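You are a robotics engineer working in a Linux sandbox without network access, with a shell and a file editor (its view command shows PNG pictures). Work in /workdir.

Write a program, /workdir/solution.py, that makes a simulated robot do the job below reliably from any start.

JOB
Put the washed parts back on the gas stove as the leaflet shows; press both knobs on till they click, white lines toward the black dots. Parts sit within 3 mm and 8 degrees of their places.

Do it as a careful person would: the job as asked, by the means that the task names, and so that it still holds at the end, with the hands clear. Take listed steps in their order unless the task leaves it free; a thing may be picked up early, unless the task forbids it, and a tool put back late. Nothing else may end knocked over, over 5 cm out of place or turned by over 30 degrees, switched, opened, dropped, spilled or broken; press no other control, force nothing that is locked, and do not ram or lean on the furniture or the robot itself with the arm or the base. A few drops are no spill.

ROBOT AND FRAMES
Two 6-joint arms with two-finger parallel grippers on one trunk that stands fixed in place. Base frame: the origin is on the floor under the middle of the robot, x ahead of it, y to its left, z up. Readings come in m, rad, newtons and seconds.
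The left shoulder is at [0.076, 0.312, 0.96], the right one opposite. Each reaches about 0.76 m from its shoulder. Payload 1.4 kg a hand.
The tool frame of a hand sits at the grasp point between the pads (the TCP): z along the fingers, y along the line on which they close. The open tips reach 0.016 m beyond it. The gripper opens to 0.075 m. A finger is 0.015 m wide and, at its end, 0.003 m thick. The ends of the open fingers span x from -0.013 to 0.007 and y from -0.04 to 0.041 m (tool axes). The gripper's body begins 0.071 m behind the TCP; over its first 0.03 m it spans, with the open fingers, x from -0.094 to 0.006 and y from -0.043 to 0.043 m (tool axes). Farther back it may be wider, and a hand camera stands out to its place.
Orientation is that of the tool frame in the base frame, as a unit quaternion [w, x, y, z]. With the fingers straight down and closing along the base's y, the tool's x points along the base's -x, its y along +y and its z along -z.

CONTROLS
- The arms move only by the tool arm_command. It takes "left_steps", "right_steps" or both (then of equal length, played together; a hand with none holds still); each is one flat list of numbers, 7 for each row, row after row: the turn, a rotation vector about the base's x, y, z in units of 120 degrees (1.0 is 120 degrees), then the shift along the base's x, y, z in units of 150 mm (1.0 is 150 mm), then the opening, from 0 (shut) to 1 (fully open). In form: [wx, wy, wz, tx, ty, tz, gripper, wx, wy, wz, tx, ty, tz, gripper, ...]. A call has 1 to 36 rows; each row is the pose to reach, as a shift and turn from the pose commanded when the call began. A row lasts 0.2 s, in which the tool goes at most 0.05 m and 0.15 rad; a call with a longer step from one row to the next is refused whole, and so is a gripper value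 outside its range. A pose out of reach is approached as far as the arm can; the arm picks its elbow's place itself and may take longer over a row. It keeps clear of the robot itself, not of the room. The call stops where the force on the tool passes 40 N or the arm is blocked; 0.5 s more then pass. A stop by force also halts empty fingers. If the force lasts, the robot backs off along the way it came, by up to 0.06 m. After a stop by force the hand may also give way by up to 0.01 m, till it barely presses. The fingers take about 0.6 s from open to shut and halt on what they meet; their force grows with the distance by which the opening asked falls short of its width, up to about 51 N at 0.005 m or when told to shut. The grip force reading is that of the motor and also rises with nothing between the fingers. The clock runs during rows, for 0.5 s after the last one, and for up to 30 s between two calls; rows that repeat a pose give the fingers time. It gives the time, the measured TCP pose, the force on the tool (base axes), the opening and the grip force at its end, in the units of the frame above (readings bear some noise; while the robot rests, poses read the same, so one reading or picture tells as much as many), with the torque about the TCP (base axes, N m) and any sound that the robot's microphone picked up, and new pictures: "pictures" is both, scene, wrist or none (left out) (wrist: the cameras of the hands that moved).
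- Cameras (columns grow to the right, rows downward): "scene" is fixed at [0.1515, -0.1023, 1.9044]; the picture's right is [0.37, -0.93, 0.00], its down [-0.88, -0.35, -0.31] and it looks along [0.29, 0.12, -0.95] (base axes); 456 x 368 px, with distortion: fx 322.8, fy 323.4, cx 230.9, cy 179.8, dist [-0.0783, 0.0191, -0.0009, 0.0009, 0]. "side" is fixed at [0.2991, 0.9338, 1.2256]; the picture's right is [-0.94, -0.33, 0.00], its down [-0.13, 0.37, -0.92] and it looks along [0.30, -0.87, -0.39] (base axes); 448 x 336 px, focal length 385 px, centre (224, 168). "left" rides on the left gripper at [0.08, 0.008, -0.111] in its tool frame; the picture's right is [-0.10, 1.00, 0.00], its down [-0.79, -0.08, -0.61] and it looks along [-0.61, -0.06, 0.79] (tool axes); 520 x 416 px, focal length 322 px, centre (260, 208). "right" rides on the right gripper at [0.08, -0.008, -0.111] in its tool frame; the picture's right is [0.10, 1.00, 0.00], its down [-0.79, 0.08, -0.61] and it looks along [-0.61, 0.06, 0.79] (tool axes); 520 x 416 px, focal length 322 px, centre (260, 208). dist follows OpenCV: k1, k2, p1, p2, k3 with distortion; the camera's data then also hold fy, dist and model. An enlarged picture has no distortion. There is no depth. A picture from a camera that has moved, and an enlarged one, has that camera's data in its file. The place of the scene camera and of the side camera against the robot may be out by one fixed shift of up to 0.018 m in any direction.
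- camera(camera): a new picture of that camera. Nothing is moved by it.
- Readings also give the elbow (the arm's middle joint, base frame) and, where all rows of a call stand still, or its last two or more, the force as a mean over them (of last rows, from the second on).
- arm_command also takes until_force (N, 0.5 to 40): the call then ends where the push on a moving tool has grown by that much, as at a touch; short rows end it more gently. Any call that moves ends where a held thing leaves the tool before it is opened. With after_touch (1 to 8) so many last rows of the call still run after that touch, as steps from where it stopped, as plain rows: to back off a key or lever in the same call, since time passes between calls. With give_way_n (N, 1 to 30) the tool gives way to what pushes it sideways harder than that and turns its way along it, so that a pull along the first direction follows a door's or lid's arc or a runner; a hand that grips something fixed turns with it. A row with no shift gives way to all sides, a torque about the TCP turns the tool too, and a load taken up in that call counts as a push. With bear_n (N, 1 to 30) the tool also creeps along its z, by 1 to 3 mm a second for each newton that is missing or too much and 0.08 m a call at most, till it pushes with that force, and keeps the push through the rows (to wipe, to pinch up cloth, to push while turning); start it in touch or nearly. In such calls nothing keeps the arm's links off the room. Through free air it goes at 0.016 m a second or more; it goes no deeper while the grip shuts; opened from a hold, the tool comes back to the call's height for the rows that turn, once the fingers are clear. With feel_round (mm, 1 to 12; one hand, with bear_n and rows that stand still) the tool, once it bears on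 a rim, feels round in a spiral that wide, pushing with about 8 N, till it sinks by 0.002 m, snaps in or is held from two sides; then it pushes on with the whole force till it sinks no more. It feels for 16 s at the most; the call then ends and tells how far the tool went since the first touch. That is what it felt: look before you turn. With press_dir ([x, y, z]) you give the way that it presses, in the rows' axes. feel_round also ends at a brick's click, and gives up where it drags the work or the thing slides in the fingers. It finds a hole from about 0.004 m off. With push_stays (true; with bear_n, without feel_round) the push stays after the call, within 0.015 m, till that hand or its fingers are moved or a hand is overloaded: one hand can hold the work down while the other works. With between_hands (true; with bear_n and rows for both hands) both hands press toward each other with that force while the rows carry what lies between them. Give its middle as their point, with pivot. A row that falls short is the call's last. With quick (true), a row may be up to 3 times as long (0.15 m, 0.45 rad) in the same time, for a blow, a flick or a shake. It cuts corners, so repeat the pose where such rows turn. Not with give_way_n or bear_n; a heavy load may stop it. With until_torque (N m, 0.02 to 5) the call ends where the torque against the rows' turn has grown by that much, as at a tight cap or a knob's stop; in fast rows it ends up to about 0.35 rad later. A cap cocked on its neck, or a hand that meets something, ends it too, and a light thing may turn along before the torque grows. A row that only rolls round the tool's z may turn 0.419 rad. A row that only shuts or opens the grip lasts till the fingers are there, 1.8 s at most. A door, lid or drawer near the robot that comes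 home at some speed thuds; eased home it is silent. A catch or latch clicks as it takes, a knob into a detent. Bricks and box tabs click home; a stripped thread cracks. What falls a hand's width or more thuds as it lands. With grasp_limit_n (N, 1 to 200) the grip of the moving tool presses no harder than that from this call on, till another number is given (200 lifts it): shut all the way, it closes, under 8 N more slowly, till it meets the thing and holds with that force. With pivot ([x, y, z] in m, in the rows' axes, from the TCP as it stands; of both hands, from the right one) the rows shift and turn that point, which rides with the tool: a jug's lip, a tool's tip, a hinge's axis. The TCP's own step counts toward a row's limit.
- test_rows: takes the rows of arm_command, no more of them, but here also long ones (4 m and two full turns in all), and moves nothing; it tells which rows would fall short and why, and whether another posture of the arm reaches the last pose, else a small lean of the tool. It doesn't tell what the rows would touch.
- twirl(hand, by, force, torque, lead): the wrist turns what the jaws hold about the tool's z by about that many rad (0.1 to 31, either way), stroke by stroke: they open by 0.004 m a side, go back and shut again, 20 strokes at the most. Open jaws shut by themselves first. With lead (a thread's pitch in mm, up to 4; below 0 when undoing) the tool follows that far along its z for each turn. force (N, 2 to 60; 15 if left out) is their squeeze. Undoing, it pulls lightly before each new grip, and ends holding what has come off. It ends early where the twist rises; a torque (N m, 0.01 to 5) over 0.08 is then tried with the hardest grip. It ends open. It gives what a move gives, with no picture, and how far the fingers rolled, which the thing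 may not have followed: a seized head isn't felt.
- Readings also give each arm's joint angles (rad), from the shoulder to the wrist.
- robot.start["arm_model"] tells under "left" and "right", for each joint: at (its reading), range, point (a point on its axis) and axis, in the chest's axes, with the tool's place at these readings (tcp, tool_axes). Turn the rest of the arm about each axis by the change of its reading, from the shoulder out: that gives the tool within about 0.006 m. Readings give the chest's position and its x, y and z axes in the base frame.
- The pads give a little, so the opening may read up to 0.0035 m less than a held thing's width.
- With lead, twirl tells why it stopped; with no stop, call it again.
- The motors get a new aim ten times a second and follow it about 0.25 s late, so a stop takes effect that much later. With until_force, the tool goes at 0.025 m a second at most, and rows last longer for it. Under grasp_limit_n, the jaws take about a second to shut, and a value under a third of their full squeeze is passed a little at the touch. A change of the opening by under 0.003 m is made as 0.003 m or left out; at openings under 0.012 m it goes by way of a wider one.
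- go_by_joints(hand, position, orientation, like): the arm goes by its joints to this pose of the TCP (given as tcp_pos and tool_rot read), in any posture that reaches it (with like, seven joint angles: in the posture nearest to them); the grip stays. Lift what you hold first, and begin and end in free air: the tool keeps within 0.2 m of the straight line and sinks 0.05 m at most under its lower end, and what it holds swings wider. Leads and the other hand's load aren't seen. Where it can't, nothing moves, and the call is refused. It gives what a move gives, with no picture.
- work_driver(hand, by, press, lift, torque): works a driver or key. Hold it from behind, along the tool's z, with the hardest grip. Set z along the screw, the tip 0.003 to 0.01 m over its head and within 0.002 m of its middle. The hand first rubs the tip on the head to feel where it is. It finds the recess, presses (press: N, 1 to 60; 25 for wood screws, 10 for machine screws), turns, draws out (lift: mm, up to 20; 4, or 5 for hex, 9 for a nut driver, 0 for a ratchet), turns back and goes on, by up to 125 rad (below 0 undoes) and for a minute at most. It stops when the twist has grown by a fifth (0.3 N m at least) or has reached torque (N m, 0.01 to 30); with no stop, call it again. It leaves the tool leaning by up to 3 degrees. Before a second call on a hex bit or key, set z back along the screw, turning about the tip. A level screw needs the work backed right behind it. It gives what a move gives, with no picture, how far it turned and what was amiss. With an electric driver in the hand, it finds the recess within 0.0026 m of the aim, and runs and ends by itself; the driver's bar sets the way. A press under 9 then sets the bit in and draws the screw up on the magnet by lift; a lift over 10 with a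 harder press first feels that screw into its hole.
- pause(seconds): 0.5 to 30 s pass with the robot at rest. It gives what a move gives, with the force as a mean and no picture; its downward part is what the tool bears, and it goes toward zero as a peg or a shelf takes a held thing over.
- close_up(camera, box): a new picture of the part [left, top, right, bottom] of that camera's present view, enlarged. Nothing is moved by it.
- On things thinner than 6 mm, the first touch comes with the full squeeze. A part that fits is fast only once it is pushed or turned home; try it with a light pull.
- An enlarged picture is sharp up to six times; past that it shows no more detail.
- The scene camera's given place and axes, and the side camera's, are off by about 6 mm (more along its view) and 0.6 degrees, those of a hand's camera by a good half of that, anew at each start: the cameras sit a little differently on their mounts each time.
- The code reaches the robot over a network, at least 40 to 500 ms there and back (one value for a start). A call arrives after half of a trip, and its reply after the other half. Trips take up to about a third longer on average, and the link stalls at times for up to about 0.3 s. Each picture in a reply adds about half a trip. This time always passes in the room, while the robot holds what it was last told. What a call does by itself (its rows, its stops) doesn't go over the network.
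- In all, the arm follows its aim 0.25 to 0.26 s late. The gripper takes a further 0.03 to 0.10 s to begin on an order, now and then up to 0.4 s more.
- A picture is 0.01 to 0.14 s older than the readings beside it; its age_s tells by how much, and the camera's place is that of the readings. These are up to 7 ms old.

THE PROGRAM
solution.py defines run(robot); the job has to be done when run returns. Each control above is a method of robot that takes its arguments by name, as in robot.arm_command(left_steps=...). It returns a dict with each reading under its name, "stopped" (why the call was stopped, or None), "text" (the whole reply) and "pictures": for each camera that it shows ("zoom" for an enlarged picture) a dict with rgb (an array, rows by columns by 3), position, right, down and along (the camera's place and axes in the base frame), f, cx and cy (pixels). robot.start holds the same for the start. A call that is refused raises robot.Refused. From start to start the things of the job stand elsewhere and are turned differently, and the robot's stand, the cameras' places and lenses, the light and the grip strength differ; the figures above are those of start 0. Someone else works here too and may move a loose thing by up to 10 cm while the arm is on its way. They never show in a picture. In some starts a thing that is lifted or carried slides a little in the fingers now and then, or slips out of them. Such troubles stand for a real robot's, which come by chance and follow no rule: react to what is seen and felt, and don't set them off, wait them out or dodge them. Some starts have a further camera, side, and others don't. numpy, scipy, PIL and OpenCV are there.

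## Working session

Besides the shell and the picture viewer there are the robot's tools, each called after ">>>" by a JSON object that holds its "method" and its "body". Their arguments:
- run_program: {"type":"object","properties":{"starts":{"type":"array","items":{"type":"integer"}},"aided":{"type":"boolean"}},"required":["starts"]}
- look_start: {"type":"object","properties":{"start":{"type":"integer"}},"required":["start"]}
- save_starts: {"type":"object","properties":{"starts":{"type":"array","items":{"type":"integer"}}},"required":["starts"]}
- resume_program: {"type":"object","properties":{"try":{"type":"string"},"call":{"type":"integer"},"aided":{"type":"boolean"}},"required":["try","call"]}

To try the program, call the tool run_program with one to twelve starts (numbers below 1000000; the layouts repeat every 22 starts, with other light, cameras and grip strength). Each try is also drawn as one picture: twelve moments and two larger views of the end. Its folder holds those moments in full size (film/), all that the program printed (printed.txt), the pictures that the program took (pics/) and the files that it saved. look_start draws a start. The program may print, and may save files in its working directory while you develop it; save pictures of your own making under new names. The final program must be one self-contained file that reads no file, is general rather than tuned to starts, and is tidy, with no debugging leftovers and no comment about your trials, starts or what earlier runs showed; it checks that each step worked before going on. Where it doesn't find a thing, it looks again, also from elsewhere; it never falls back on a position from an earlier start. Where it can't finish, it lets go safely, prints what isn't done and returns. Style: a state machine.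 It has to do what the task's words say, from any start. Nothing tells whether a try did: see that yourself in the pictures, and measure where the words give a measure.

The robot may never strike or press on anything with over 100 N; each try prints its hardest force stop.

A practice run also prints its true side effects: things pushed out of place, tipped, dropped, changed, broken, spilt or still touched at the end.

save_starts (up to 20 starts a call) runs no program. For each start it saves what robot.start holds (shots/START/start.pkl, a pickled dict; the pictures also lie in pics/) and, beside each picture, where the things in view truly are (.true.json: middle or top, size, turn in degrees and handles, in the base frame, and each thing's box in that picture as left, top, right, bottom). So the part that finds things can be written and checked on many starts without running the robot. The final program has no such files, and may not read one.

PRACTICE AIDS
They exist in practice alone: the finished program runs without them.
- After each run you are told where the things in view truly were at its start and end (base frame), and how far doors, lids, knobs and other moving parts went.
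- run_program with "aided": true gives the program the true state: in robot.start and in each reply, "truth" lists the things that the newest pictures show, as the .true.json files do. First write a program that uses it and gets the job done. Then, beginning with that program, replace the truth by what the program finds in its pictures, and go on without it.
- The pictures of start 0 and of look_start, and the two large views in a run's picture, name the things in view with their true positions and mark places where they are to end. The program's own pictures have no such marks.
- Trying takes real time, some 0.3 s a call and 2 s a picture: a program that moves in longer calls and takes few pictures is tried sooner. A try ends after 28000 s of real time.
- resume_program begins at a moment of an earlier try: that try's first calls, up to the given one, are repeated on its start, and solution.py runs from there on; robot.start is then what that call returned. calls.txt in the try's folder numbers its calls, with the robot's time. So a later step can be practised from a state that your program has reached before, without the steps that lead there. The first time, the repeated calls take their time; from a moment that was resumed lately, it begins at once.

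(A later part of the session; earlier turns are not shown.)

```bash
cd /workdir && cat src/a_head.py src/b_shape.py src/c_models.py
```

```text
"""Put the washed parts back on a two-burner gas stove, in the order of its leaflet."""
import itertools
from dataclasses import dataclass, field
from functools import cached_property, lru_cache

import cv2
import numpy as np
from scipy.spatial import ConvexHull, cKDTree
from scipy.spatial.transform import Rotation

cv2.setNumThreads(1)

MM = 0.001
DEG = np.pi / 180
UP = np.array([0.0, 0.0, 1.0])


# ---------------------------------------------------------------- poses (4 x 4 matrices)

def pose(position=(0, 0, 0), rotation=None):
    T = np.eye(4)
    T[:3, 3] = position
    if rotation is not None:
        T[:3, :3] = rotation
    return T


def turn(vector):
    return cv2.Rodrigues(np.asarray(vector, float))[0]


def turn_of(R):
    return Rotation.from_matrix(R[:3, :3]).as_rotvec()


def about_z(angle):
    return turn([0, 0, angle])


def inverse(T):
    return pose(-T[:3, :3].T @ T[:3, 3], T[:3, :3].T)


def apply(T, points):
    """Points carried by a pose, or by each pose of a stack."""
    origin = T[:3, 3] if T.ndim == 2 else T[:, None, :3, 3]
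    return np.asarray(points) @ np.swapaxes(T[..., :3, :3], -1, -2) + origin


def nudged(T, step):
    """T shifted by step[:3] and turned by step[3:] about its own origin, in world axes."""
    moved = shifted(T, step[..., :3])
    moved[..., :3, :3] = Rotation.from_rotvec(step[..., 3:]).as_matrix() @ T[..., :3, :3]
    return moved


def shifted(T, shift):
    moved = T.copy()
    moved[..., :3, 3] += shift
    return moved


def blend(A, B, share):
    return nudged(A, share * difference(B, A))


def difference(A, B):
    """The step that nudges B into A."""
    return np.r_[A[:3, 3] - B[:3, 3], turn_of(A[:3, :3] @ B[:3, :3].T)]


def wrap(angle, period=2 * np.pi):
    return (angle + period / 2) % period - period / 2


def yaw_of(T):
    return np.arctan2(T[1, 0] - T[0, 1], T[0, 0] + T[1, 1])


def tilt_of(T):
    return np.arccos(np.clip(T[2, 2], -1, 1))


def length(vector):
    return float(np.linalg.norm(vector))


def flat_distance(a, b):
    return length(a[:2] - b[:2])


def lever(offset):
    """Turns a small step about one point into the same step about a point at this offset."""
    matrix = np.eye(6)
    matrix[:3, 3:] = np.cross(np.eye(3), offset).T
    return matrix


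def spread(xy, z, tilt, yaw):
    """Standard deviations of a pose, from millimetres and degrees."""
    return np.array([xy * MM, xy * MM, z * MM, tilt * DEG, tilt * DEG, yaw * DEG])


# ---------------------------------------------------------------- shapes

def lattice(xs, ys, levels, step=1.5):
    """Points that fill a rectangle at each of the levels."""
    xs, ys = (np.linspace(a, b, int(np.ceil((b - a) / step)) + 1) for a, b in (xs, ys))
    return np.stack(np.meshgrid(xs, ys, levels), -1).reshape(-1, 3)


class Shape:
    """A rigid thing as edges to look for and solids that hide them. Built in millimetres."""

    def __init__(self, step=2.0):
        self.step = step
        self.points = np.zeros((0, 3))
        self.tangents = np.zeros((0, 3))
        self.faces = np.zeros((0, 3))
        self.walls = []
        self.fillets = []
        self.cylinders = []
        self.hulls = []

    def _add(self, points, tangents):
        self.points = np.vstack([self.points, points * MM])
        self.tangents = np.vstack([self.tangents, tangents])

    def ring(self, radius, z, at=(0, 0), step=None):
        count = max(16, int(2 * np.pi * radius / (step or self.step)))
        a = np.arange(count) * 2 * np.pi / count
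        c, s = np.cos(a), np.sin(a)
        self._add(np.c_[at[0] + radius * c, at[1] + radius * s, z + 0 * a], np.c_[-s, c, 0 * a])

    def line(self, start, end, step=None):
        start, run = np.array(start, float), np.subtract(end, start)
        count = max(2, int(length(run) / (step or self.step)))
        shares = (np.arange(count)[:, None] + 0.5) / count
        self._add(start + shares * run, np.tile(run / length(run), (count, 1)))

    def outline(self, corners, step=None):
        for start, end in zip(corners, corners[1:] + corners[:1]):
            self.line(start, end, step)

    def cylinder(self, radius, low, high, at=(0, 0), rims="both", step=None):
        self.cylinders.append(np.r_[np.array([*at, radius, low, high]) * MM, 1])
        self.walls.append((np.array(at) * MM, radius * MM,
                           np.linspace(low, high, max(4, int((high - low) / (step or self.step)) + 2))[1:-1] * MM))
        for z in {"both": (low, high), "top": (high,), "bottom": (low,)}[rims]:
            self.ring(radius, z, at, step)
        spots = lattice((-radius, radius), (-radius, radius), (low, high))
        spots = spots[np.hypot(spots[:, 0], spots[:, 1]) <= radius]
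        self.faces = np.vstack([self.faces, (spots + (*at, 0)) * MM])

    def disc(self, radius, low, high, bevel):
        self.cylinder(radius, low, high - bevel)
        self.cylinder(radius - bevel, high - bevel, high, rims="top")
        self.walls.pop()

    def bore(self, radius, low, high, at=(0, 0)):
        self.cylinders.append(np.r_[np.array([*at, radius, low, high]) * MM, -1])

    def hull(self, corners):
        planes = ConvexHull(np.array(corners) * MM).equations
        self.hulls.append(np.unique(planes.round(7), axis=0))

    def box(self, xs, ys, zs, quarter=0, edges="xyz"):
        R = about_z(quarter * np.pi / 2)
        corners = [np.array(c) for c in itertools.product(xs, ys, zs)]
        self.hull([R @ c for c in corners])
        self.faces = np.vstack([self.faces, lattice(xs, ys, zs) @ R.T * MM])
        for a, b in itertools.combinations(corners, 2):
            along = np.flatnonzero(a != b)
            if len(along) == 1 and "xyz"[along[0]] in edges:
                self.line(R @ a, R @ b)

    def rounded_box(self, xs, ys, zs, radius):
        core = Shape(self.step)
        core.box(*((low + radius, high - radius) for low, high in (xs, ys, zs)))
        self.fillets.append((core.points, core.tangents, radius * MM))
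        self.box(*((low + 0.35 * radius, high - 0.35 * radius) for low, high in (xs, ys, zs)), edges="")

    @cached_property
    def cloud(self):
        """Points all over the shape, closely spaced."""
        return np.vstack([self.points, self.faces])

    @cached_property
    def sparse_cloud(self):
        return self.cloud[np.unique(np.round(self.cloud / (8 * MM)), axis=0, return_index=True)[1]]

    def edges(self, eye):
        """Edge points and their tangents that can be seen from the eye, in the shape's frame."""
        points, tangents = [self.points], [self.tangents]
        for at, radius, heights in self.walls:
            away = eye[:2] - at
            if length(away) > 1.5 * radius:
                for side in (-1, 1):
                    a = np.arctan2(away[1], away[0]) + side * np.arccos(radius / length(away))
                    points.append(np.c_[np.tile(at + radius * np.array([np.cos(a), np.sin(a)]), (len(heights), 1)), heights])
                    tangents.append(np.tile(UP, (len(heights), 1)))
        for core, along, radius in self.fillets:
            across = np.cross(along, eye - core)
            for normals in (side * across / np.linalg.norm(across, axis=1)[:, None] for side in (-1, 1)):
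                outermost = np.sum(normals * core, 1) > (normals @ core.T).max(1) - 0.05 * MM
                points.append((core + radius * normals)[outermost])
                tangents.append(along[outermost])
        points, tangents = np.vstack(points), np.vstack(tangents)
        clear = ~self.hides(points, eye, margin=-0.12 * MM)
        return points[clear], tangents[clear]

    def hides(self, points, eye, margin=0.0):
        """Which points lie inside or behind the solids, grown by the margin."""
        rays = eye - points
        reach = np.linalg.norm(rays, axis=1)
        rays = rays / reach[:, None] + 1e-9
        through = np.zeros(len(points))
        for x, y, radius, low, high, sign in self.cylinders:
            levels = (np.array([[low - margin], [high + margin]]) - points[:, 2]) / rays[:, 2]
            flat = points[:, :2] - (x, y)
            a = np.sum(rays[:, :2] ** 2, 1)
            b = np.sum(flat * rays[:, :2], 1) / a
            half = np.sqrt(np.maximum(b * b - (np.sum(flat ** 2, 1) - (radius + sign * margin) ** 2) / a, 0))
            enter = np.maximum(np.maximum(levels.min(0), -b - half), 0)
            through += sign * np.maximum(np.minimum(np.minimum(levels.max(0), half - b), reach) - enter, 0)
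        for planes in self.hulls:
            rate = rays @ planes[:, :3].T
            cross = (margin - planes[:, 3] - points @ planes[:, :3].T) / rate
            enter = np.maximum(np.where(rate < 0, cross, 0).max(1), 0)
            through += np.maximum(np.minimum(np.where(rate > 0, cross, np.inf).min(1), reach) - enter, 0)
        return through > 0.05 * MM

# ---------------------------------------------------------------- the stove, its parts and the hand
# The stove's frame lies on its top between the burners, with x toward the back.
# A part's frame has the stove's axes when the part is in its place.

TABLE_HEIGHT = 0.74
STOVE_HEIGHT = 69.5 * MM
BOARD_HEIGHT = 12 * MM
PLATE = [(-160, -190, 0), (100, -190, 0), (100, 190, 0), (-160, 190, 0)]
BOARD = [(-165, -105, 0), (165, -105, 0), (165, 105, 0), (-165, 105, 0)]
SOCKET = [(-48, 27, 8), (-8, 27, 8), (-8, 67, 8), (-48, 67, 8)]
BURNER_Y, STEM_X, FOOT = 92, -122, 68


def stove_shape():
    shape = Shape(3)
    shape.outline(PLATE, 6)
    for y, pin_x in ((BURNER_Y, -42), (-BURNER_Y, -34)):
        for i, j in itertools.product((-1, 1), repeat=2):
            shape.ring(5.25, 0, (i * FOOT, y + j * FOOT))
        shape.ring(57.5, 0, (0, y), 5)
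        for radius, z, x, dy in ((12.65, 0, 0, 0), (4.4, 0, -95, 0), (12.5, 0.5, STEM_X, 0),
                                 (3.6, 0, -112.2, 26.2), (2.7, 0, -133.6, 25.3)):
            shape.ring(radius, z, (x, y + dy))
        shape.cylinder(2.5, 0, 24, (pin_x, y), "top", 2)
        shape.cylinder(2.75, 0.5, 15, (STEM_X, y), "top", 2)
    return shape


def board_shape():
    shape = Shape(6)
    for a, b in zip(np.array(BOARD), np.roll(BOARD, -1, 0)):
        shape.line(a + 0.07 * (b - a), b + 0.07 * (a - b))
    shape.outline(SOCKET, 3)
    return shape


def body_shape(radius, bare=False):
    shape = Shape(1.5)
    shape.cylinder(12.3, -20.6, 0.4, rims="bottom")
    shape.disc(radius, 0.4, 9, 0.5)
    shape.cylinder(12.5, 9, 17.1)
    shape.bore(8.67, 9, 17.1)
    shape.ring(11.57, 18)
    shape.ring(8.67, 18)
    if not bare:
        shape.box((-radius - 17.1, -radius + 1.2), (-7.9, 7.9), (0.4, 5))
        shape.ring(3.85, 5, (-radius - 9.2, 0))
    return shape


def crown_shape(radius):
    shape = Shape(1.5)
    shape.disc(radius, 0.35, 16, 0.47)
    shape.bore(13.1, 0.35, 16)
    for bore, z in ((13.1, 0.35), (13.1, 15.53), (13.57, 16)):
        shape.ring(bore, z)
    return shape


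def cap_shape(radius):
    shape = Shape(1.5)
    shape.cylinder(radius - 0.45, 0, 6.5)
    shape.cylinder(11.9, -5.8, 0, rims="bottom")
    return shape


def knob_shape(bare=False):
    shape = Shape(1.2)
    shape.disc(18, 0.4, 9, 0.5)
    for ends in ((-17.43, -5.1), (5.1, 17.43)):
        shape.box(ends, (-5.41, 5.41), (9, 14.95))
    shape.rounded_box((-17.43, 17.43), (-5.41, 5.41), (14.95, 23.82), 1.77)
    if not bare:
        shape.outline([(0.8, -2.35, 24.3), (16.7, -2.35, 24.3), (16.7, 2.35, 24.3), (0.8, 2.35, 24.3)])
    return shape


def support_shape():
    shape = Shape(4)
    for quarter in range(4):
        shape.box((FOOT - 3.7, FOOT + 3.7), (-FOOT - 3.7, FOOT + 3.7), (14.1, 22), quarter, "y")
        shape.box((62.45, 71.45), (-2.66, 2.66), (22, 58), quarter, "z")
        shape.box((34.35, 71.45), (-2.66, 2.66), (48, 58), quarter)
        shape.cylinder(4.67, 1.2, 14.1, about_z(quarter * np.pi / 2)[:2, :2] @ [FOOT, FOOT], "bottom", 2)
    return shape


@lru_cache(64)
def finger_edges(opening):
    """The edges of both fingers that the hand's camera sees, in the tool frame."""
    corners = np.array([(-9.0, 0.2, 13.9), (-58.2, 3.3, -38.6), (3.8, 1.0, 19.1), (4.2, 3.6, 18.8),
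                        (4.1, 4.8, 12.7), (4.2, 8.6, -9.3), (4.4, 26.7, -53.0)])
    shape = Shape()
    for side in (-1, 1):
        placed = (corners + (0, opening / 2, 0)) * (1, side, 1)
        for a, b, step in ((0, 1, 2.4), (0, 2, 2.2), (2, 3, 0.6), (3, 4, 1.0), (4, 5, 1.4), (5, 6, 2.0)):
            shape.line(placed[a], placed[b], step)
    return shape


FINGER_SECTIONS = np.array([  # z, x from and to, thickness
    (16, -8, 7, 3), (6, -14, 7, 5), (-10, -31, 7, 9), (-39, -58, 7, 20), (-71, -88, 7, 30)])


@lru_cache(64)
def hand_screen(opening):
    """The solids of a hand that hide things from its own camera."""
    shape = Shape()
    for side in (-1, 1):
        shape.hull([(x, side * (opening / 2 + y), z + 2)
                    for z, x0, x1, thickness in FINGER_SECTIONS for x in (x0, x1) for y in (0, thickness)])
    shape.hull(list(itertools.product((-94, 6), (-55, 55), (-110, -60))))
    return shape


@lru_cache(64)
def hand_cloud(opening):
    """Points on the underside of a hand, its camera included, that could touch something."""
    points = []
    for z in (16, 13, 10, 6, 1, -4, -10, -17, -24, -31, -39, -49, -60, -71):
        x0, x1, thickness = (np.interp(-z, -FINGER_SECTIONS[:, 0], FINGER_SECTIONS[:, k]) for k in (1, 2, 3))
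        for side in (-1, 1):
            points += [(x, side * (opening / 2 + y), z) for x in np.linspace(x0, x1, 4) for y in (0.5, thickness)]
    points += list(lattice((-94, 6), (-45, 45), (-71, -101), 25))
    points += list(lattice((72, 98), (-20, 20), (-100, -130), 14))
    points += list(lattice((20, 60), (-15, 15), (-112,), 15))
    return np.array(points) * MM


def either_way(*twists):
    return tuple((sign * roll, sign * skew) for roll, skew in twists for sign in (1, -1))


@dataclass(frozen=True)
class Grip:
    """A family of ways to hold a part, in millimetres and degrees."""
    spot: tuple                 # where the fingers go, with x along the hand's heading
    width: float
    opening: float
    headings: tuple = tuple(range(0, 360, 10))
    cost: float = 0.0
    twists: tuple = ()          # rolls and skews of the open hand that the part follows as the jaws shut
    by_tips: bool = True        # the lowest corner of the tips goes to the spot, else the pads' middle
    from_below: bool = False    # for a part that lies overturned; the spot is overturned with it

    def tool(self, heading, lean, twist=(0, 0)):
        """The tool's pose in the part's frame."""
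        R = turn([0, -lean * DEG, 0]) @ np.diag([-1.0, 1.0, -1.0])
        point = np.zeros(3)
        if self.by_tips:
            point = R @ (np.clip(0.17 * lean, -8, 7), 0, 16)
            point[2] = min((R @ (x, 0, 16))[2] for x in (-8, 7))
        side = about_z(heading * DEG) @ turn([np.pi * self.from_below, 0, 0])
        return pose(rotation=side) @ pose(np.array(self.spot) * MM, turn([twist[0] * DEG, 0, twist[1] * DEG])) @ pose(-point * MM, R)


@dataclass(frozen=True, eq=False)
class Kind:
    name: str
    shape: Shape
    core: Shape                 # the shape without what tells its yaw
    radius: float
    period: float               # the turn after which it looks the same; 0 if it is round
    grips: tuple
    seat: tuple                 # its place against its burner's middle
    entry: float                # how far above its place it first touches

    @cached_property
    def middle(self):
        return UP * (self.shape.cloud[:, 2].min() + self.shape.cloud[:, 2].max()) / 2


def body_kind(size, radius):
    past_tab = tuple((end + turned) % 360 for end in (0, 180) for turned in range(-40, 41, 10))
    grips = (Grip((0, 0, 10.4), 25, 40, twists=either_way((15, 0))),
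             Grip((0, 0, 2), 2 * radius, min(75, 2 * radius + 14), past_tab, 1.0),
             Grip((0, 0, -10), 2 * radius, min(75, 2 * radius + 14), past_tab, from_below=True),
             Grip((0, 0, 4), 24.6, 40, from_below=True))
    return Kind(f"{size} burner body", body_shape(radius), body_shape(radius, True), (radius + 17) * MM, 2 * np.pi,
                grips, (0, 0, 0), 21 * MM)


def crown_kind(size, radius):
    shape = crown_shape(radius)
    grips = (Grip((0, 0, 3), 2 * radius, min(75, 2 * radius + 18)),
             Grip((0, 0, 7), 2 * radius, 2 * radius + 10, cost=0.6, twists=either_way((8, 0))),
             Grip((0, 0, -13), 2 * radius, 2 * radius + 12, from_below=True))
    return Kind(f"{size} burner crown", shape, shape, radius * MM, 0, grips, (0, 0, 9 * MM), 9 * MM)


def cap_kind(size, radius):
    shape = cap_shape(radius)
    grips = (Grip((0, 0, -2.5), 2 * radius - 1, min(75, 2 * radius + 18)),
             Grip((0, 0, -0.5), 2 * radius - 1, 2 * radius + 10, cost=0.6),
             Grip((0, 0, -6.5), 2 * radius - 1, 2 * radius + 12, from_below=True))
    return Kind(f"{size} burner cap", shape, shape, radius * MM, 0, grips, (0, 0, 25 * MM), 6 * MM)


BODIES = body_kind("large", 33), body_kind("small", 25)
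CROWNS = crown_kind("large", 29), crown_kind("small", 21)
CAPS = cap_kind("large", 30), cap_kind("small", 22)
SUPPORT = Kind("pan support", support_shape(), support_shape(), 100 * MM, np.pi / 2,
               (Grip((-64, 0, 51), 6.5, 30, (0, 90, 180, 270), twists=either_way((0, 10), (0, 20), (0, 30)), by_tips=False),),
               (0, 0, -7.8 * MM), 8 * MM)
KNOB = Kind("gas knob", knob_shape(), knob_shape(True), 18 * MM, 2 * np.pi,
            (Grip((0, 0, 10.9), 11.2, 26, (0, 180), twists=either_way((0, 15), (0, 30), (15, 0), (30, 0))),
             Grip((0, 0, 11.5), 35, 48, (90, 270), 0.3, either_way((0, 12), (12, 0))),
             Grip((0, 0, 3), 36, 50, cost=1.2),
             Grip((0, 0, 4.5), 36, 44, cost=2.0),
             Grip((0, 0, -11), 36, 48, from_below=True)),
            (STEM_X * MM, 0, 2 * MM), 13 * MM)
LEAFLET = BODIES, CROWNS, CAPS, (SUPPORT, SUPPORT), (KNOB, KNOB)    # each step: left burner, right burner
STOVE, BOARD_EDGES = stove_shape(), board_shape()
```

```bash
cd /workdir && cat src/d_vision.py src/e_terrain.py
```

```text
# ---------------------------------------------------------------- seeing

COLOUR_MIX = np.array([[1, 1, 1], [2.2, 0, -2.2], [-1.2, 2.4, -1.2]], np.float32) / 3


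class View:
    """One picture, its camera's pose in the world, and what stands in front of the camera."""

    def __init__(self, picture, correction=np.eye(4), screens=()):
        u, _, v = np.linalg.svd(np.stack([picture["right"], picture["down"], picture["along"]], 1))
        self.reported = pose(picture["position"], u @ v)
        self.camera = correction @ self.reported
        self.focal = picture["f"]
        self.centre = np.array([picture["cx"], picture["cy"]]) - 0.5
        self.rgb = np.asarray(picture["rgb"])
        self.size = np.array(self.rgb.shape[1::-1])
        self.screens = list(screens)
        self._slopes = {}
        self._fields = {}

    @property
    def eye(self):
        return self.camera[:3, 3]

    def project(self, points):
        local = (points - self.eye) @ self.camera[:3, :3]
        return self.focal * local[..., :2] / np.maximum(local[..., 2:], 0.01) + self.centre

    def ray(self, pixel):
        direction = self.camera[:3, :3] @ np.r_[(pixel - self.centre) / self.focal, 1]
        return direction / length(direction)

    def on_level(self, pixel, z):
        ray = self.ray(pixel)
        return self.eye + ray * (z - self.eye[2]) / ray[2]

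    def inside(self, pixels, border=3):
        return np.all((pixels > border) & (pixels < self.size - 1 - border), -1)

    def scale(self, point):
        """Pixels per metre at a point."""
        return self.focal / max((point - self.eye) @ self.camera[:3, 2], 0.03)

    def colours(self, points):
        """The logarithm of the picture's colour at each point."""
        pixels = self.project(points).astype(np.float32)
        return np.log(cv2.remap(self.rgb, pixels[None], None, cv2.INTER_LINEAR)[0] + 25.0)

    def slopes(self, blur):
        """Colour gradients along the columns and the rows, scaled by the picture's own grain."""
        if blur not in self._slopes:
            colours = cv2.GaussianBlur(np.log(self.rgb + np.float32(25)) @ COLOUR_MIX.T, (0, 0), blur)
            du, dv = (cv2.Sobel(colours, -1, *order) / 8 for order in ((1, 0), (0, 1)))
            grain = np.median(np.sqrt(np.sum(du[::3, ::3] ** 2 + dv[::3, ::3] ** 2, 2)))
            unit = 2.0 * grain + 0.006 / blur
            self._slopes[blur] = du / unit, dv / unit
        return self._slopes[blur]

    def field(self, shrink):
        """Edge directions as doubled angles, smoothed and thinned out by a whole factor."""
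        if shrink not in self._fields:
            du, dv = self.slopes(1.0 if shrink < 3 else 1.6)
            uu, vv, uv = np.sum(du * du, 2), np.sum(dv * dv, 2), np.sum(du * dv, 2)
            directions = np.dstack([uu - vv, 2 * uv]) / (uu + vv + 2.0)[..., None]
            smooth = cv2.GaussianBlur(directions, (0, 0), 0.7 * shrink)
            self._fields[shrink] = np.ascontiguousarray(smooth[::shrink, ::shrink]) * max(1.0, 0.45 * shrink)
        return self._fields[shrink]

    def visible_edges(self, shape, T):
        """A shape's edge points and tangents, in its own frame, that this picture should show."""
        points, tangents = shape.edges(apply(inverse(T), self.eye))
        world = apply(T, points)
        keep = self.inside(self.project(world)) & ((world - self.eye) @ self.camera[:3, 2] > 0.03)
        for screen, place, margin in self.screens:
            back = inverse(place)
            keep[keep] = ~screen.hides(apply(back, world[keep]), apply(back, self.eye), margin)
        return points[keep], tangents[keep]

    def trace(self, T, points, tangents):
        """Pixels of edge points and the edges' normals there."""
        pixels = self.project(apply(T, points))
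        run = self.project(apply(T, points + 0.1 * MM * tangents)) - pixels
        return pixels, np.c_[-run[:, 1], run[:, 0]] / (np.linalg.norm(run, axis=1)[:, None] + 1e-12)

    def profiles(self, pixels, normals, offsets, blur):
        """How strong an edge of the right direction is at each offset along each normal."""
        spots = (pixels[:, None] + offsets[:, None] * normals[:, None]).astype(np.float32)
        du, dv = (cv2.remap(s, spots, None, cv2.INTER_LINEAR) for s in self.slopes(blur))
        nu, nv = normals[:, 0, None, None], normals[:, 1, None, None]
        across, along = np.sum((du * nu + dv * nv) ** 2, 2), np.sum((dv * nu - du * nv) ** 2, 2)
        return np.sqrt(np.maximum(across - 3 * along, 0))

    def nearest_edges(self, pixels, normals, window):
        """Offset to the most likely edge along each normal, and the faith in it from 0 to 1."""
        stride = max(0.75, window / 8)
        offsets = np.arange(-int(window / stride) - 2, int(window / stride) + 3) * stride
        strength = self.profiles(pixels, normals, offsets, 1.0 if window < 12 else 1.6)
        before, middle, after = strength[:, :-2], strength[:, 1:-1], strength[:, 2:]
        peaks = (middle > before) & (middle >= after)
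        exact = offsets[1:-1] + stride * np.where(peaks, 0.5 * (after - before) / (2 * middle - before - after + 1e-9), 0)
        faith = peaks * middle ** 2 / (middle ** 2 + 1.5) * np.exp(-2.0 * (exact / window) ** 2)
        best = np.arange(len(pixels)), np.argmax(faith * (middle + 1e-6) ** 0.25, 1)
        return exact[best], faith[best]


@dataclass
class Fit:
    pose: np.ndarray
    score: float = 0.0          # share of the expected edges that are really there
    merit: float = 0.0          # millimetres of edge explained, less a toll for all that is expected
    information: np.ndarray = field(default_factory=lambda: np.zeros((6, 6)))

    @property
    def covariance(self):
        return np.linalg.inv(self.information + np.diag(spread(50, 50, 30, 30) ** -2))


def refine(shape, start, views, sigma, prior=None, window=3 * MM, rounds=9):
    """Pull a shape's edges onto the pictures' edges, held to the prior pose by sigma."""
    T, prior = start, start if prior is None else prior
    stiffness = np.diag(sigma ** -2.0) if sigma.ndim == 1 else np.linalg.inv(sigma)
    for index in range(rounds):
        if index % 3 == 0:
            samples = [view.visible_edges(shape, T) for view in views]
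        information, pull, seen = np.zeros((6, 6)), np.zeros(6), []
        for view, (points, tangents) in zip(views, samples):
            if len(points) < 8:
                continue
            scale = view.scale(apply(T, points.mean(0)))
            finest = max(1.6, 0.45 * MM * scale)
            widest = max(finest, window * scale)
            width = widest * (finest / widest) ** min(1.0, index / max(rounds - 3, 1))
            pixels, normals = view.trace(T, points, tangents)
            offsets, faith = view.nearest_edges(pixels, normals, width)
            world = apply(T, points)
            local = (world - view.eye) @ view.camera[:3, :3]
            rate = np.c_[normals, -np.sum(normals * local[:, :2], 1) / local[:, 2]] * view.focal / local[:, 2:]
            rate = rate @ view.camera[:3, :3].T
            jacobian = np.c_[rate, np.cross(world - T[:3, 3], rate)]
            weights = faith / (0.3 * width) ** 2 * min(1.0, 60 / len(points))
            information += jacobian.T @ (weights[:, None] * jacobian)
            pull += jacobian.T @ (weights * offsets)
            seen.append((pixels / (scale * MM), faith))
        if not seen:
            return Fit(T)
        T = nudged(T, np.linalg.solve(information + stiffness, pull + stiffness @ difference(prior, T)))
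    shares = np.concatenate([edge_shares(spots) for spots, _ in seen])
    faith = np.concatenate([faith for _, faith in seen])
    return Fit(T, float(faith.mean()), float(shares @ (faith - 0.3)), information)


def edge_shares(spots, blur=1.3):
    """The length of edge that each spot stands for, where edges that coincide count once."""
    pairs = cKDTree(spots).query_pairs(3 * blur, output_type="ndarray")
    nearness = np.exp(-0.5 * np.sum((spots[pairs[:, 0]] - spots[pairs[:, 1]]) ** 2, 1) / blur ** 2)
    return blur * np.sqrt(2 * np.pi) / (1 + np.bincount(pairs.ravel(), np.repeat(nearness, 2), len(spots)))


def best_fit(shape, starts, views, sigma, window, prior=None):
    fits = [refine(shape, T, views, sigma, prior, window) for T in starts]
    return max(fits, key=lambda fit: fit.merit, default=Fit(np.eye(4)))


def polish(shape, fit, views, sigma, hop, tries, prior=None):
    """Shake a fit out of a near miss: restart it from random poses that look much the same."""
    for step in np.random.default_rng(0).normal(size=(tries, 6)) * hop:
        start = nudged(fit.pose, step)
        for _, shift in best_shifts(shape, start, views[0], 3 * hop[0], 1.2 * MM):
            other = refine(shape, swung(start, views[0], shift), views, sigma, prior, 2 * MM)
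            fit = other if other.merit > fit.merit else fit
    return fit


def best_shifts(shape, T, view, reach, cell, count=1):
    """Slide a shape's outline over a picture: the best (score, pixel shift) pairs."""
    points, tangents = view.visible_edges(shape, T)
    if len(points) < 12:
        return []
    scale = view.scale(apply(T, points.mean(0)))
    shrink = int(np.clip(round(cell * scale), 1, 12))
    pixels, normals = view.trace(T, points, tangents)
    cells = np.round(pixels / shrink).astype(int)
    low = cells.min(0)
    stencil = np.zeros((*(cells.max(0) - low + 1)[::-1], 2), np.float32)
    doubled = np.c_[normals[:, 0] ** 2 - normals[:, 1] ** 2, 2 * normals[:, 0] * normals[:, 1]]
    np.add.at(stencil, (cells[:, 1] - low[1], cells[:, 0] - low[0]), doubled / len(cells))
    radius = min(int(reach * scale / shrink) + 1, int(view.size[0] / shrink))
    padded = cv2.copyMakeBorder(view.field(shrink), *[radius] * 4, cv2.BORDER_CONSTANT)
    area = padded[low[1]:low[1] + stencil.shape[0] + 2 * radius, low[0]:low[0] + stencil.shape[1] + 2 * radius]
    scores = cv2.matchTemplate(area, stencil, cv2.TM_CCORR)
    found = []
    for _ in range(count):
        _, score, _, at = cv2.minMaxLoc(scores)
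        found.append((score, (np.array(at) - radius) * shrink))
        cv2.circle(scores, at, 4, -1.0, -1)
    return found


def swung(T, view, shift):
    """A pose turned about the camera so that its picture moves by the pixel shift."""
    pixel = np.clip(view.project(T[:3, 3]), 0, view.size)
    R = turn(np.cross(view.ray(pixel), view.ray(pixel + shift)))
    return pose(view.eye - R @ view.eye, R) @ T

# ---------------------------------------------------------------- room to move

class Terrain:
    """A map of heights over the table, for finding how near points come to anything on it."""
    CELL = 2 * MM
    CORNER = np.array([0.1, -0.9])
    SIZE = (500, 900)
    RADII = np.array([0, 1, 2, 3, 5, 8, 12])

    def __init__(self, level):
        self.heights = np.full(self.SIZE, level, np.float32)

    def cells(self, points):
        index = np.rint((points[..., :2] - self.CORNER) / self.CELL).astype(int)
        return np.clip(index[..., 0], 0, self.SIZE[0] - 1), np.clip(index[..., 1], 0, self.SIZE[1] - 1)

    def add_slab(self, corners):
        mask = np.zeros(self.SIZE, np.uint8)
        cv2.fillConvexPoly(mask, np.stack(self.cells(corners)[::-1], 1).astype(np.int32), 1)
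        np.maximum(self.heights, corners[:, 2].max(), out=self.heights, where=mask > 0)

    def add_cloud(self, points):
        np.maximum.at(self.heights, self.cells(points), points[:, 2])

    @cached_property
    def grown(self):
        """The heights with everything made wider by each of the radii."""
        return np.dstack([cv2.dilate(self.heights, cv2.getStructuringElement(cv2.MORPH_ELLIPSE, (2 * r + 1,) * 2))
                          for r in self.RADII])

    @cached_property
    def shrunk(self):
        return cv2.erode(self.heights, np.ones((7, 7), np.uint8))

    def clearance(self, points):
        """The least distance to the terrain over each set of points; below zero if inside it."""
        above = points[..., 2:] - self.grown[self.cells(points)]
        return np.maximum(above, np.where(self.RADII > 0, (self.RADII - 0.5) * self.CELL, -1)).min((-1, -2))

    def lift(self, points):
        """How far each set of points has to rise to be over all that is near it."""
        return (self.grown[(*self.cells(points), -1)] - points[..., 2]).max(-1)

    def clearance_below(self, points):
        return float((points[:, 2] - self.grown[(*self.cells(points), 1)]).min())

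    def drop(self, points):
        """How far the points can fall, edges of the terrain not counted."""
        return float((points[:, 2] - self.shrunk[self.cells(points)]).min())

    def under(self, point):
        return point - UP * self.drop(point[None])
```

```bash
cd /workdir && cat src/f_arm.py
```

```text
# ---------------------------------------------------------------- the arms

class Posture:
    """The joints of an arm that put its tool at a pose, or at each pose of a stack."""
    UPPER_ARM, FOREARM, FULL_STRETCH = 0.264, np.hypot(0.245, 0.06), 0.506

    def __init__(self, base, T):
        self.base, self.tool = base, T
        x, y, z = (T[..., :3, k] for k in range(3))
        self.wrist = T[..., :3, 3] - 0.044 * x - 0.1663 * z
        away = self.wrist - base
        self.azimuth = np.arctan2(away[..., 1], away[..., 0])
        self.out = np.stack([np.cos(self.azimuth), np.sin(self.azimuth), 0 * self.azimuth], -1)
        self.across = np.cross(UP, self.out)
        self.side = np.arcsin(np.clip(np.sum(z * self.across, -1), -1, 1))
        self.pitch = np.arctan2(np.sum(z * self.out, -1), -z[..., 2])
        self.hinge = self.in_plane(self.pitch)
        self.roll = np.arctan2(np.sum(self.hinge * y, -1), -np.sum(self.hinge * x, -1))
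        radial = np.hypot(away[..., 0], away[..., 1]) - 0.02 - 0.074 * np.sin(self.pitch)
        height = away[..., 2] + 0.074 * np.cos(self.pitch)
        self.stretch = np.hypot(radial, height)
        self.rise = np.arctan2(height, radial)
        self.upper_rise = self.rise + self.corner(self.UPPER_ARM, self.FOREARM)
        self.bend = self.rise - self.corner(self.FOREARM, self.UPPER_ARM) - np.arctan2(0.06, 0.245) + np.pi / 2 - self.pitch

    def in_plane(self, rise):
        return np.cos(rise)[..., None] * self.out + np.sin(rise)[..., None] * UP

    def corner(self, near, far):
        return np.arccos(np.clip((near ** 2 + self.stretch ** 2 - far ** 2) / (2 * near * self.stretch), -1, 1))

    def strain(self):
        """Zero for an easy posture, about one for each limit that is near, infinite beyond one."""
        nearness = np.stack([(self.stretch - 0.45) / (self.FULL_STRETCH - 0.45), (0.26 - self.stretch) / 0.06,
                             (abs(self.roll) - 1.5) / 0.47, (abs(self.bend) - 1.2) / 0.22, (abs(self.side) - 0.6) / 0.6])
        return np.where(nearness.max(0) > 1, np.inf, np.sum(np.maximum(nearness, 0) ** 3, 0))

    def error_rates(self):
        """How the tool's true pose departs from the reading for each unit of each known kind of error."""
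        tcp, R = self.tool[..., :3, 3], self.tool[..., :3, :3]
        shoulder = self.base + 0.02 * self.out
        level = [0 * tcp + axis for axis in np.eye(3)]
        pitches = [shoulder, shoulder + self.UPPER_ARM * self.in_plane(self.upper_rise),
                   shoulder + self.stretch[..., None] * self.in_plane(self.rise)]
        loaded = [(point, self.across) for point in pitches] + [(self.wrist, self.hinge)]
        weight = tcp + R @ (-0.044, 0, -0.11)

        def swing(point, axis):
            return np.concatenate([np.cross(axis, tcp - point), axis], -1)

        def slide(axis):
            return np.concatenate([axis, 0 * axis], -1)

        rates = [swing(*joint) for joint in loaded + [(self.wrist, R[..., 2])]]
        rates += [swing(point, axis) * np.sum(np.cross(UP, weight - point) * axis, -1)[..., None] / 0.4 for point, axis in loaded]
        for point, axes in ((self.base, level), (tcp, [R[..., k] for k in range(3)]), (tcp, level)):
            rates += [slide(axis) for axis in axes] + [swing(point, axis) for axis in axes]
        return np.stack(rates, -1)


def wrist_rotation(azimuth, pitch, side, roll):
    return Rotation.from_euler("ZYX", [azimuth, -pitch, side]).as_matrix() @ np.diag([-1.0, 1.0, -1.0]) @ about_z(roll)


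def facing(position, heading, lean):
    """A tool pose with level jaws and fingers that lean toward the heading."""
    return pose(position, wrist_rotation(heading, lean, 0, 0))


class Calibration:
    """Learns from landmarks how an arm's true pose differs from its readings (a Kalman filter).

    The errors are offsets and sag of the joints, a shift and turn of the arm's base and of its tool,
    and play, which holds only until the arm has moved on.
    """
    PLAY = spread(1.0, 0.6, 0.15, 0.2)

    def __init__(self, base):
        self.base = base
        self.errors = np.r_[np.zeros(5), np.full(4, 0.5 * DEG), np.zeros(18)]
        self.doubt = np.diag(np.r_[np.array([1.2, 1.2, 2.5, 1.5, 1.5, 0.4, 0.4, 0.4, 0.4]) * DEG,
                                   spread(20, 25, 1.5, 1.2), spread(3, 3, 0.5, 1.2), self.PLAY] ** 2)

    def true(self, reading):
        return nudged(reading, Posture(self.base, reading).error_rates() @ self.errors)

    def reading(self, true, rounds=3):
        reading = true
        for _ in range(rounds):
            reading = nudged(true, -Posture(self.base, reading).error_rates() @ self.errors)
        return reading

    def covariance(self, reading):
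        rates = Posture(self.base, reading).error_rates()
        return rates @ self.doubt @ rates.T

    def forget_play(self, distance):
        keep = np.r_[np.ones(21), np.full(6, np.exp(-distance / 0.15))]
        self.errors *= keep
        self.doubt *= np.outer(keep, keep)
        self.doubt[21:, 21:] += np.diag(self.PLAY ** 2) * (1 - keep[-1] ** 2)

    def learn(self, reading, true, noise):
        rates = Posture(self.base, reading).error_rates()
        gain = self.doubt @ rates.T @ np.linalg.inv(rates @ self.doubt @ rates.T + noise)
        self.errors += gain @ (difference(true, reading) - rates @ self.errors)
        self.doubt -= gain @ rates @ self.doubt
        self.doubt = (self.doubt + self.doubt.T) / 2


class Mishap(Exception):
    """A move did not end as it should: the arm was stopped, or what it held has gone."""

    def __init__(self, arm, why):
        super().__init__(why)
        self.arm = arm


class Arm:
    """One arm. Poses given to it and by it are true poses in the world, not readings."""
    ROW_SHIFT, ROW_TURN = 0.04, 0.13

    def __init__(self, robot, name):
        self.robot, self.name = robot, name
        self.sign = 1 if name == "left" else -1
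        self.base = np.array(robot.start["chest position"]) + (0.06, 0.3 * self.sign, 0)
        self.calibration = Calibration(self.base)
        self.reading = None
        self.heard = ""
        self.take(robot.start)
        self.command = self.reading
        self.opening = 75.0
        self.lens = View(robot.start["pictures"][name], inverse(self.reading))
        self.mount = np.eye(4)

    def take(self, reply):
        w, x, y, z = reply[f"{self.name}_tool_rot"]
        before, self.reading = self.reading, pose(reply[f"{self.name}_tcp_pos"], Rotation.from_quat([x, y, z, w]).as_matrix())
        if before is not None:
            step = difference(self.reading, before)
            self.calibration.forget_play(length(step[:3]) + 0.15 * length(step[3:]))
        self.reply = reply
        self.heard += str(reply.get("heard", ""))
        self.width = reply[f"{self.name}_grip_width"] / MM
        self.force = np.array(reply[f"{self.name}_contact_force"])

    @property
    def tool(self):
        return self.calibration.true(self.reading)

    @property
    def lag(self):
        """How far the arm rests above its command: it grows as the hand presses down on something."""
        return self.reading[2, 3] - self.command[2, 3]

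    @property
    def loaded(self):
        return self.opening == 0 and self.width > 2.5

    def strain(self, tools):
        return Posture(self.base, self.calibration.reading(tools, 1)).strain()

    # -- moving

    def play(self, commands, opening=None, **options):
        """Send poses as rows."""
        self.opening = self.opening if opening is None else opening
        while commands:
            rows = []
            for command in commands[:36]:
                step = difference(command, self.command)
                if length(step[3:]) > 2.0:
                    break
                rows.append([*step[3:] / (120 * DEG), *step[:3] / 0.15, min(self.opening / 75, 1.0)])
            try:
                self.take(self.robot.arm_command(**{f"{self.name}_steps": np.ravel(rows).tolist()}, **options))
            except self.robot.Refused as refusal:
                raise Mishap(self, str(refusal)) from refusal
            self.command, commands = commands[len(rows) - 1], commands[len(rows):]
            if self.reply["stopped"]:
                self.command = self.reading
                raise Mishap(self, self.reply["stopped"])

    def allow_for_sag(self):
        """In free air: count further moves from where the arm has come to rest, if that is far from its command."""
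        if length(difference(self.command, self.reading)[:3]) > 5 * MM:
            self.command = self.reading

    def rows(self, start, end, pace):
        step = difference(end, start)
        count = int(np.ceil(max(length(step[:3]) / pace, length(step[3:]) / self.ROW_TURN, 1)))
        return [blend(start, end, (k + 1) / count) for k in range(count)]

    def within_reach(self, reading):
        """The pose leaned and drawn back toward the shoulder as far as it has to be."""
        for _ in range(2):
            posture = Posture(self.base, reading)
            too_far = max(posture.stretch - Posture.FULL_STRETCH - 0.003, 0) / np.cos(posture.rise)
            reading = nudged(reading, np.r_[-too_far * posture.out, -max(posture.bend - 1.43, 0) * posture.across])
        return reading

    def move(self, *tools, pace=0.02, opening=None, **options):
        """Go through poses in straight lines, resting at each."""
        commands = [self.command]
        for tool in tools:
            commands += self.rows(commands[-1], self.within_reach(self.calibration.reading(tool)), pace)
            commands.append(commands[-1])
        self.play(commands[1:], opening, **options)

    def nudge(self, step, pace=0.01):
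        self.play(self.rows(self.command, nudged(self.command, step), pace))

    def miss(self, tool):
        """The step from where the hand rests to a pose."""
        return difference(self.calibration.reading(tool), self.reading)

    def settle(self, tool, tolerance, tries):
        """Correct the command until the soft joints really rest at the pose."""
        for _ in range(tries):
            miss = self.miss(tool)
            if length(miss[:3]) < tolerance and length(miss[3:]) < 0.6 * DEG:
                return
            self.nudge(miss)

    def sink(self, tool, tries):
        """Settle from above without turning back up, so that the joints' friction keeps its direction."""
        for _ in range(tries):
            miss = self.miss(tool)
            if length(miss[:2]) < 0.6 * MM and -1.5 * MM < miss[2] < 2 * MM and length(miss[3:]) < 0.5 * DEG:
                return
            miss[2] = np.clip(0.6 * miss[2], -6 * MM, 0) if miss[2] < 2 * MM else miss[2]
            self.nudge(miss)
            self.trace("sink", tool)  #D

    def wiggle(self, centre, reach):
        """Circle the command round a point near it, first wider and wider and then back."""
        radii = reach * np.r_[np.linspace(0.3, 1, 10), np.ones(4), 0.7, 0.4, 0]
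        angles = np.arange(len(radii)) * 2 * np.pi / 6.5
        self.play([shifted(self.command, centre + r * np.array([np.cos(a), np.sin(a), 0])) for r, a in zip(radii, angles)])

    def trace(self, what, goal):  #D
        print(f"      {what}", (difference(self.tool, goal) / spread(1, 1, 1, 1)).round(1), "lag", (difference(self.command, self.reading)[:3] / MM).round(1), "F", self.force.round())  #D
  #D
    def grip(self, opening, **options):
        self.play([self.command] * 2, opening, **options)

    def travel(self, goal, terrain, load=np.zeros((0, 3)), opening=None, **options):
        """Go to a pose in an arch over the terrain, with the points of what the hand carries."""
        points = np.vstack([hand_cloud(round(max(self.width, opening or 0))), load])
        ends = self.command, self.within_reach(self.calibration.reading(goal))
        angles = [np.array([p.azimuth, p.pitch, p.side, p.roll]) for p in (Posture(self.base, end) for end in ends)]
        run = ends[1][:3, 3] - ends[0][:3, 3]
        count = int(max(length(run) / 0.03, length(angles[1] - angles[0]) / 0.11)) + 2
        shares = np.linspace(0, 1, count)
        path = np.array([pose(ends[0][:3, 3] + s * run, wrist_rotation(*(angles[0] + s * (angles[1] - angles[0])))) for s in shares])
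        for _ in range(3):
            lifts = np.maximum(terrain.lift(apply(self.calibration.true(path), points)) + 12 * MM, 0)
            path[:, 2, 3] = arch(path[:, 2, 3] + lifts)
            path = np.array([self.within_reach(T) for T in path])
        commands = [self.command]
        for index, command in enumerate([*path, ends[1]]):
            gap = difference(command, commands[-1])
            if length(gap) > 1e-4:
                commands += self.rows(commands[-1], command, self.ROW_SHIFT)
                if index in (0, count - 1):
                    commands.append(command)
        self.play(commands[1:] + [ends[1]], opening, **options)
        self.allow_for_sag()

    # -- seeing

    def aim(self, views, screens=()):
        """Place pictures just taken by the hand's camera in the world, behind the hand and other screens."""
        tool = self.tool
        for view in views:
            view.camera = tool @ self.mount @ inverse(self.reading) @ view.reported
            view.screens = [(hand_screen(round(self.width)), tool, 1.5 * MM), *screens]
        return views

    def picture(self):
        return self.reply.get("pictures", {}).get(self.name) or self.robot.camera(camera=self.name)["pictures"][self.name]

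    def close_up(self, points):
        """An enlarged picture of the region that holds these points of the world."""
        lens = self.lens
        pixels = lens.project(apply(inverse(self.tool @ self.mount), points))
        half = lens.size / 2 * np.clip((np.ptp(pixels, axis=0) / lens.size).max(), 1 / 6, 1)
        middle = np.clip((pixels.min(0) + pixels.max(0)) / 2, half, lens.size - half)
        return self.robot.close_up(camera=self.name, box=np.r_[middle - half, middle + half].tolist())["pictures"]["zoom"]

    def learn(self, landmark, seen, covariance):
        """Take into account that a landmark of known pose was seen elsewhere."""
        tool = self.tool
        carry = lever(tool[:3, 3] - landmark[:3, 3])
        self.calibration.learn(self.reading, landmark @ inverse(seen) @ tool, carry @ covariance @ carry.T)

    def doubt_at(self, point):
        """Covariance of the pose in which the camera sees a thing at this point."""
        carry = lever(point - self.tool[:3, 3])
        return carry @ self.calibration.covariance(self.reading) @ carry.T

    def find_mount(self, pictures):
        """Learn how the camera really sits from where it sees the open fingers."""
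        fingers = finger_edges(round(self.width))
        views = [View(picture, inverse(self.reading)) for picture in pictures]
        starts = []
        for depth in (0.93, 0.965, 1.0, 1.035, 1.07):
            T = pose(views[0].eye * (1 - depth))
            starts += [pose(swung(T, views[0], shift)[:3, 3]) for _, shift in best_shifts(fingers, T, views[0], 10 * MM, 0.5 * MM)]
        fit = max((refine(fingers, T, views, spread(5, 5, 0.4, 0.4), np.eye(4), 1.5 * MM) for T in starts), key=lambda f: f.score)
        if fit.score > 0.45:
            self.mount = inverse(fit.pose)
        return fit.score > 0.45


def arch(heights):
    """The lowest profile without a dip that stays above the heights."""
    rising = np.maximum.accumulate(heights)
    falling = np.maximum.accumulate(heights[::-1])[::-1]
    return np.minimum(rising, falling)
```

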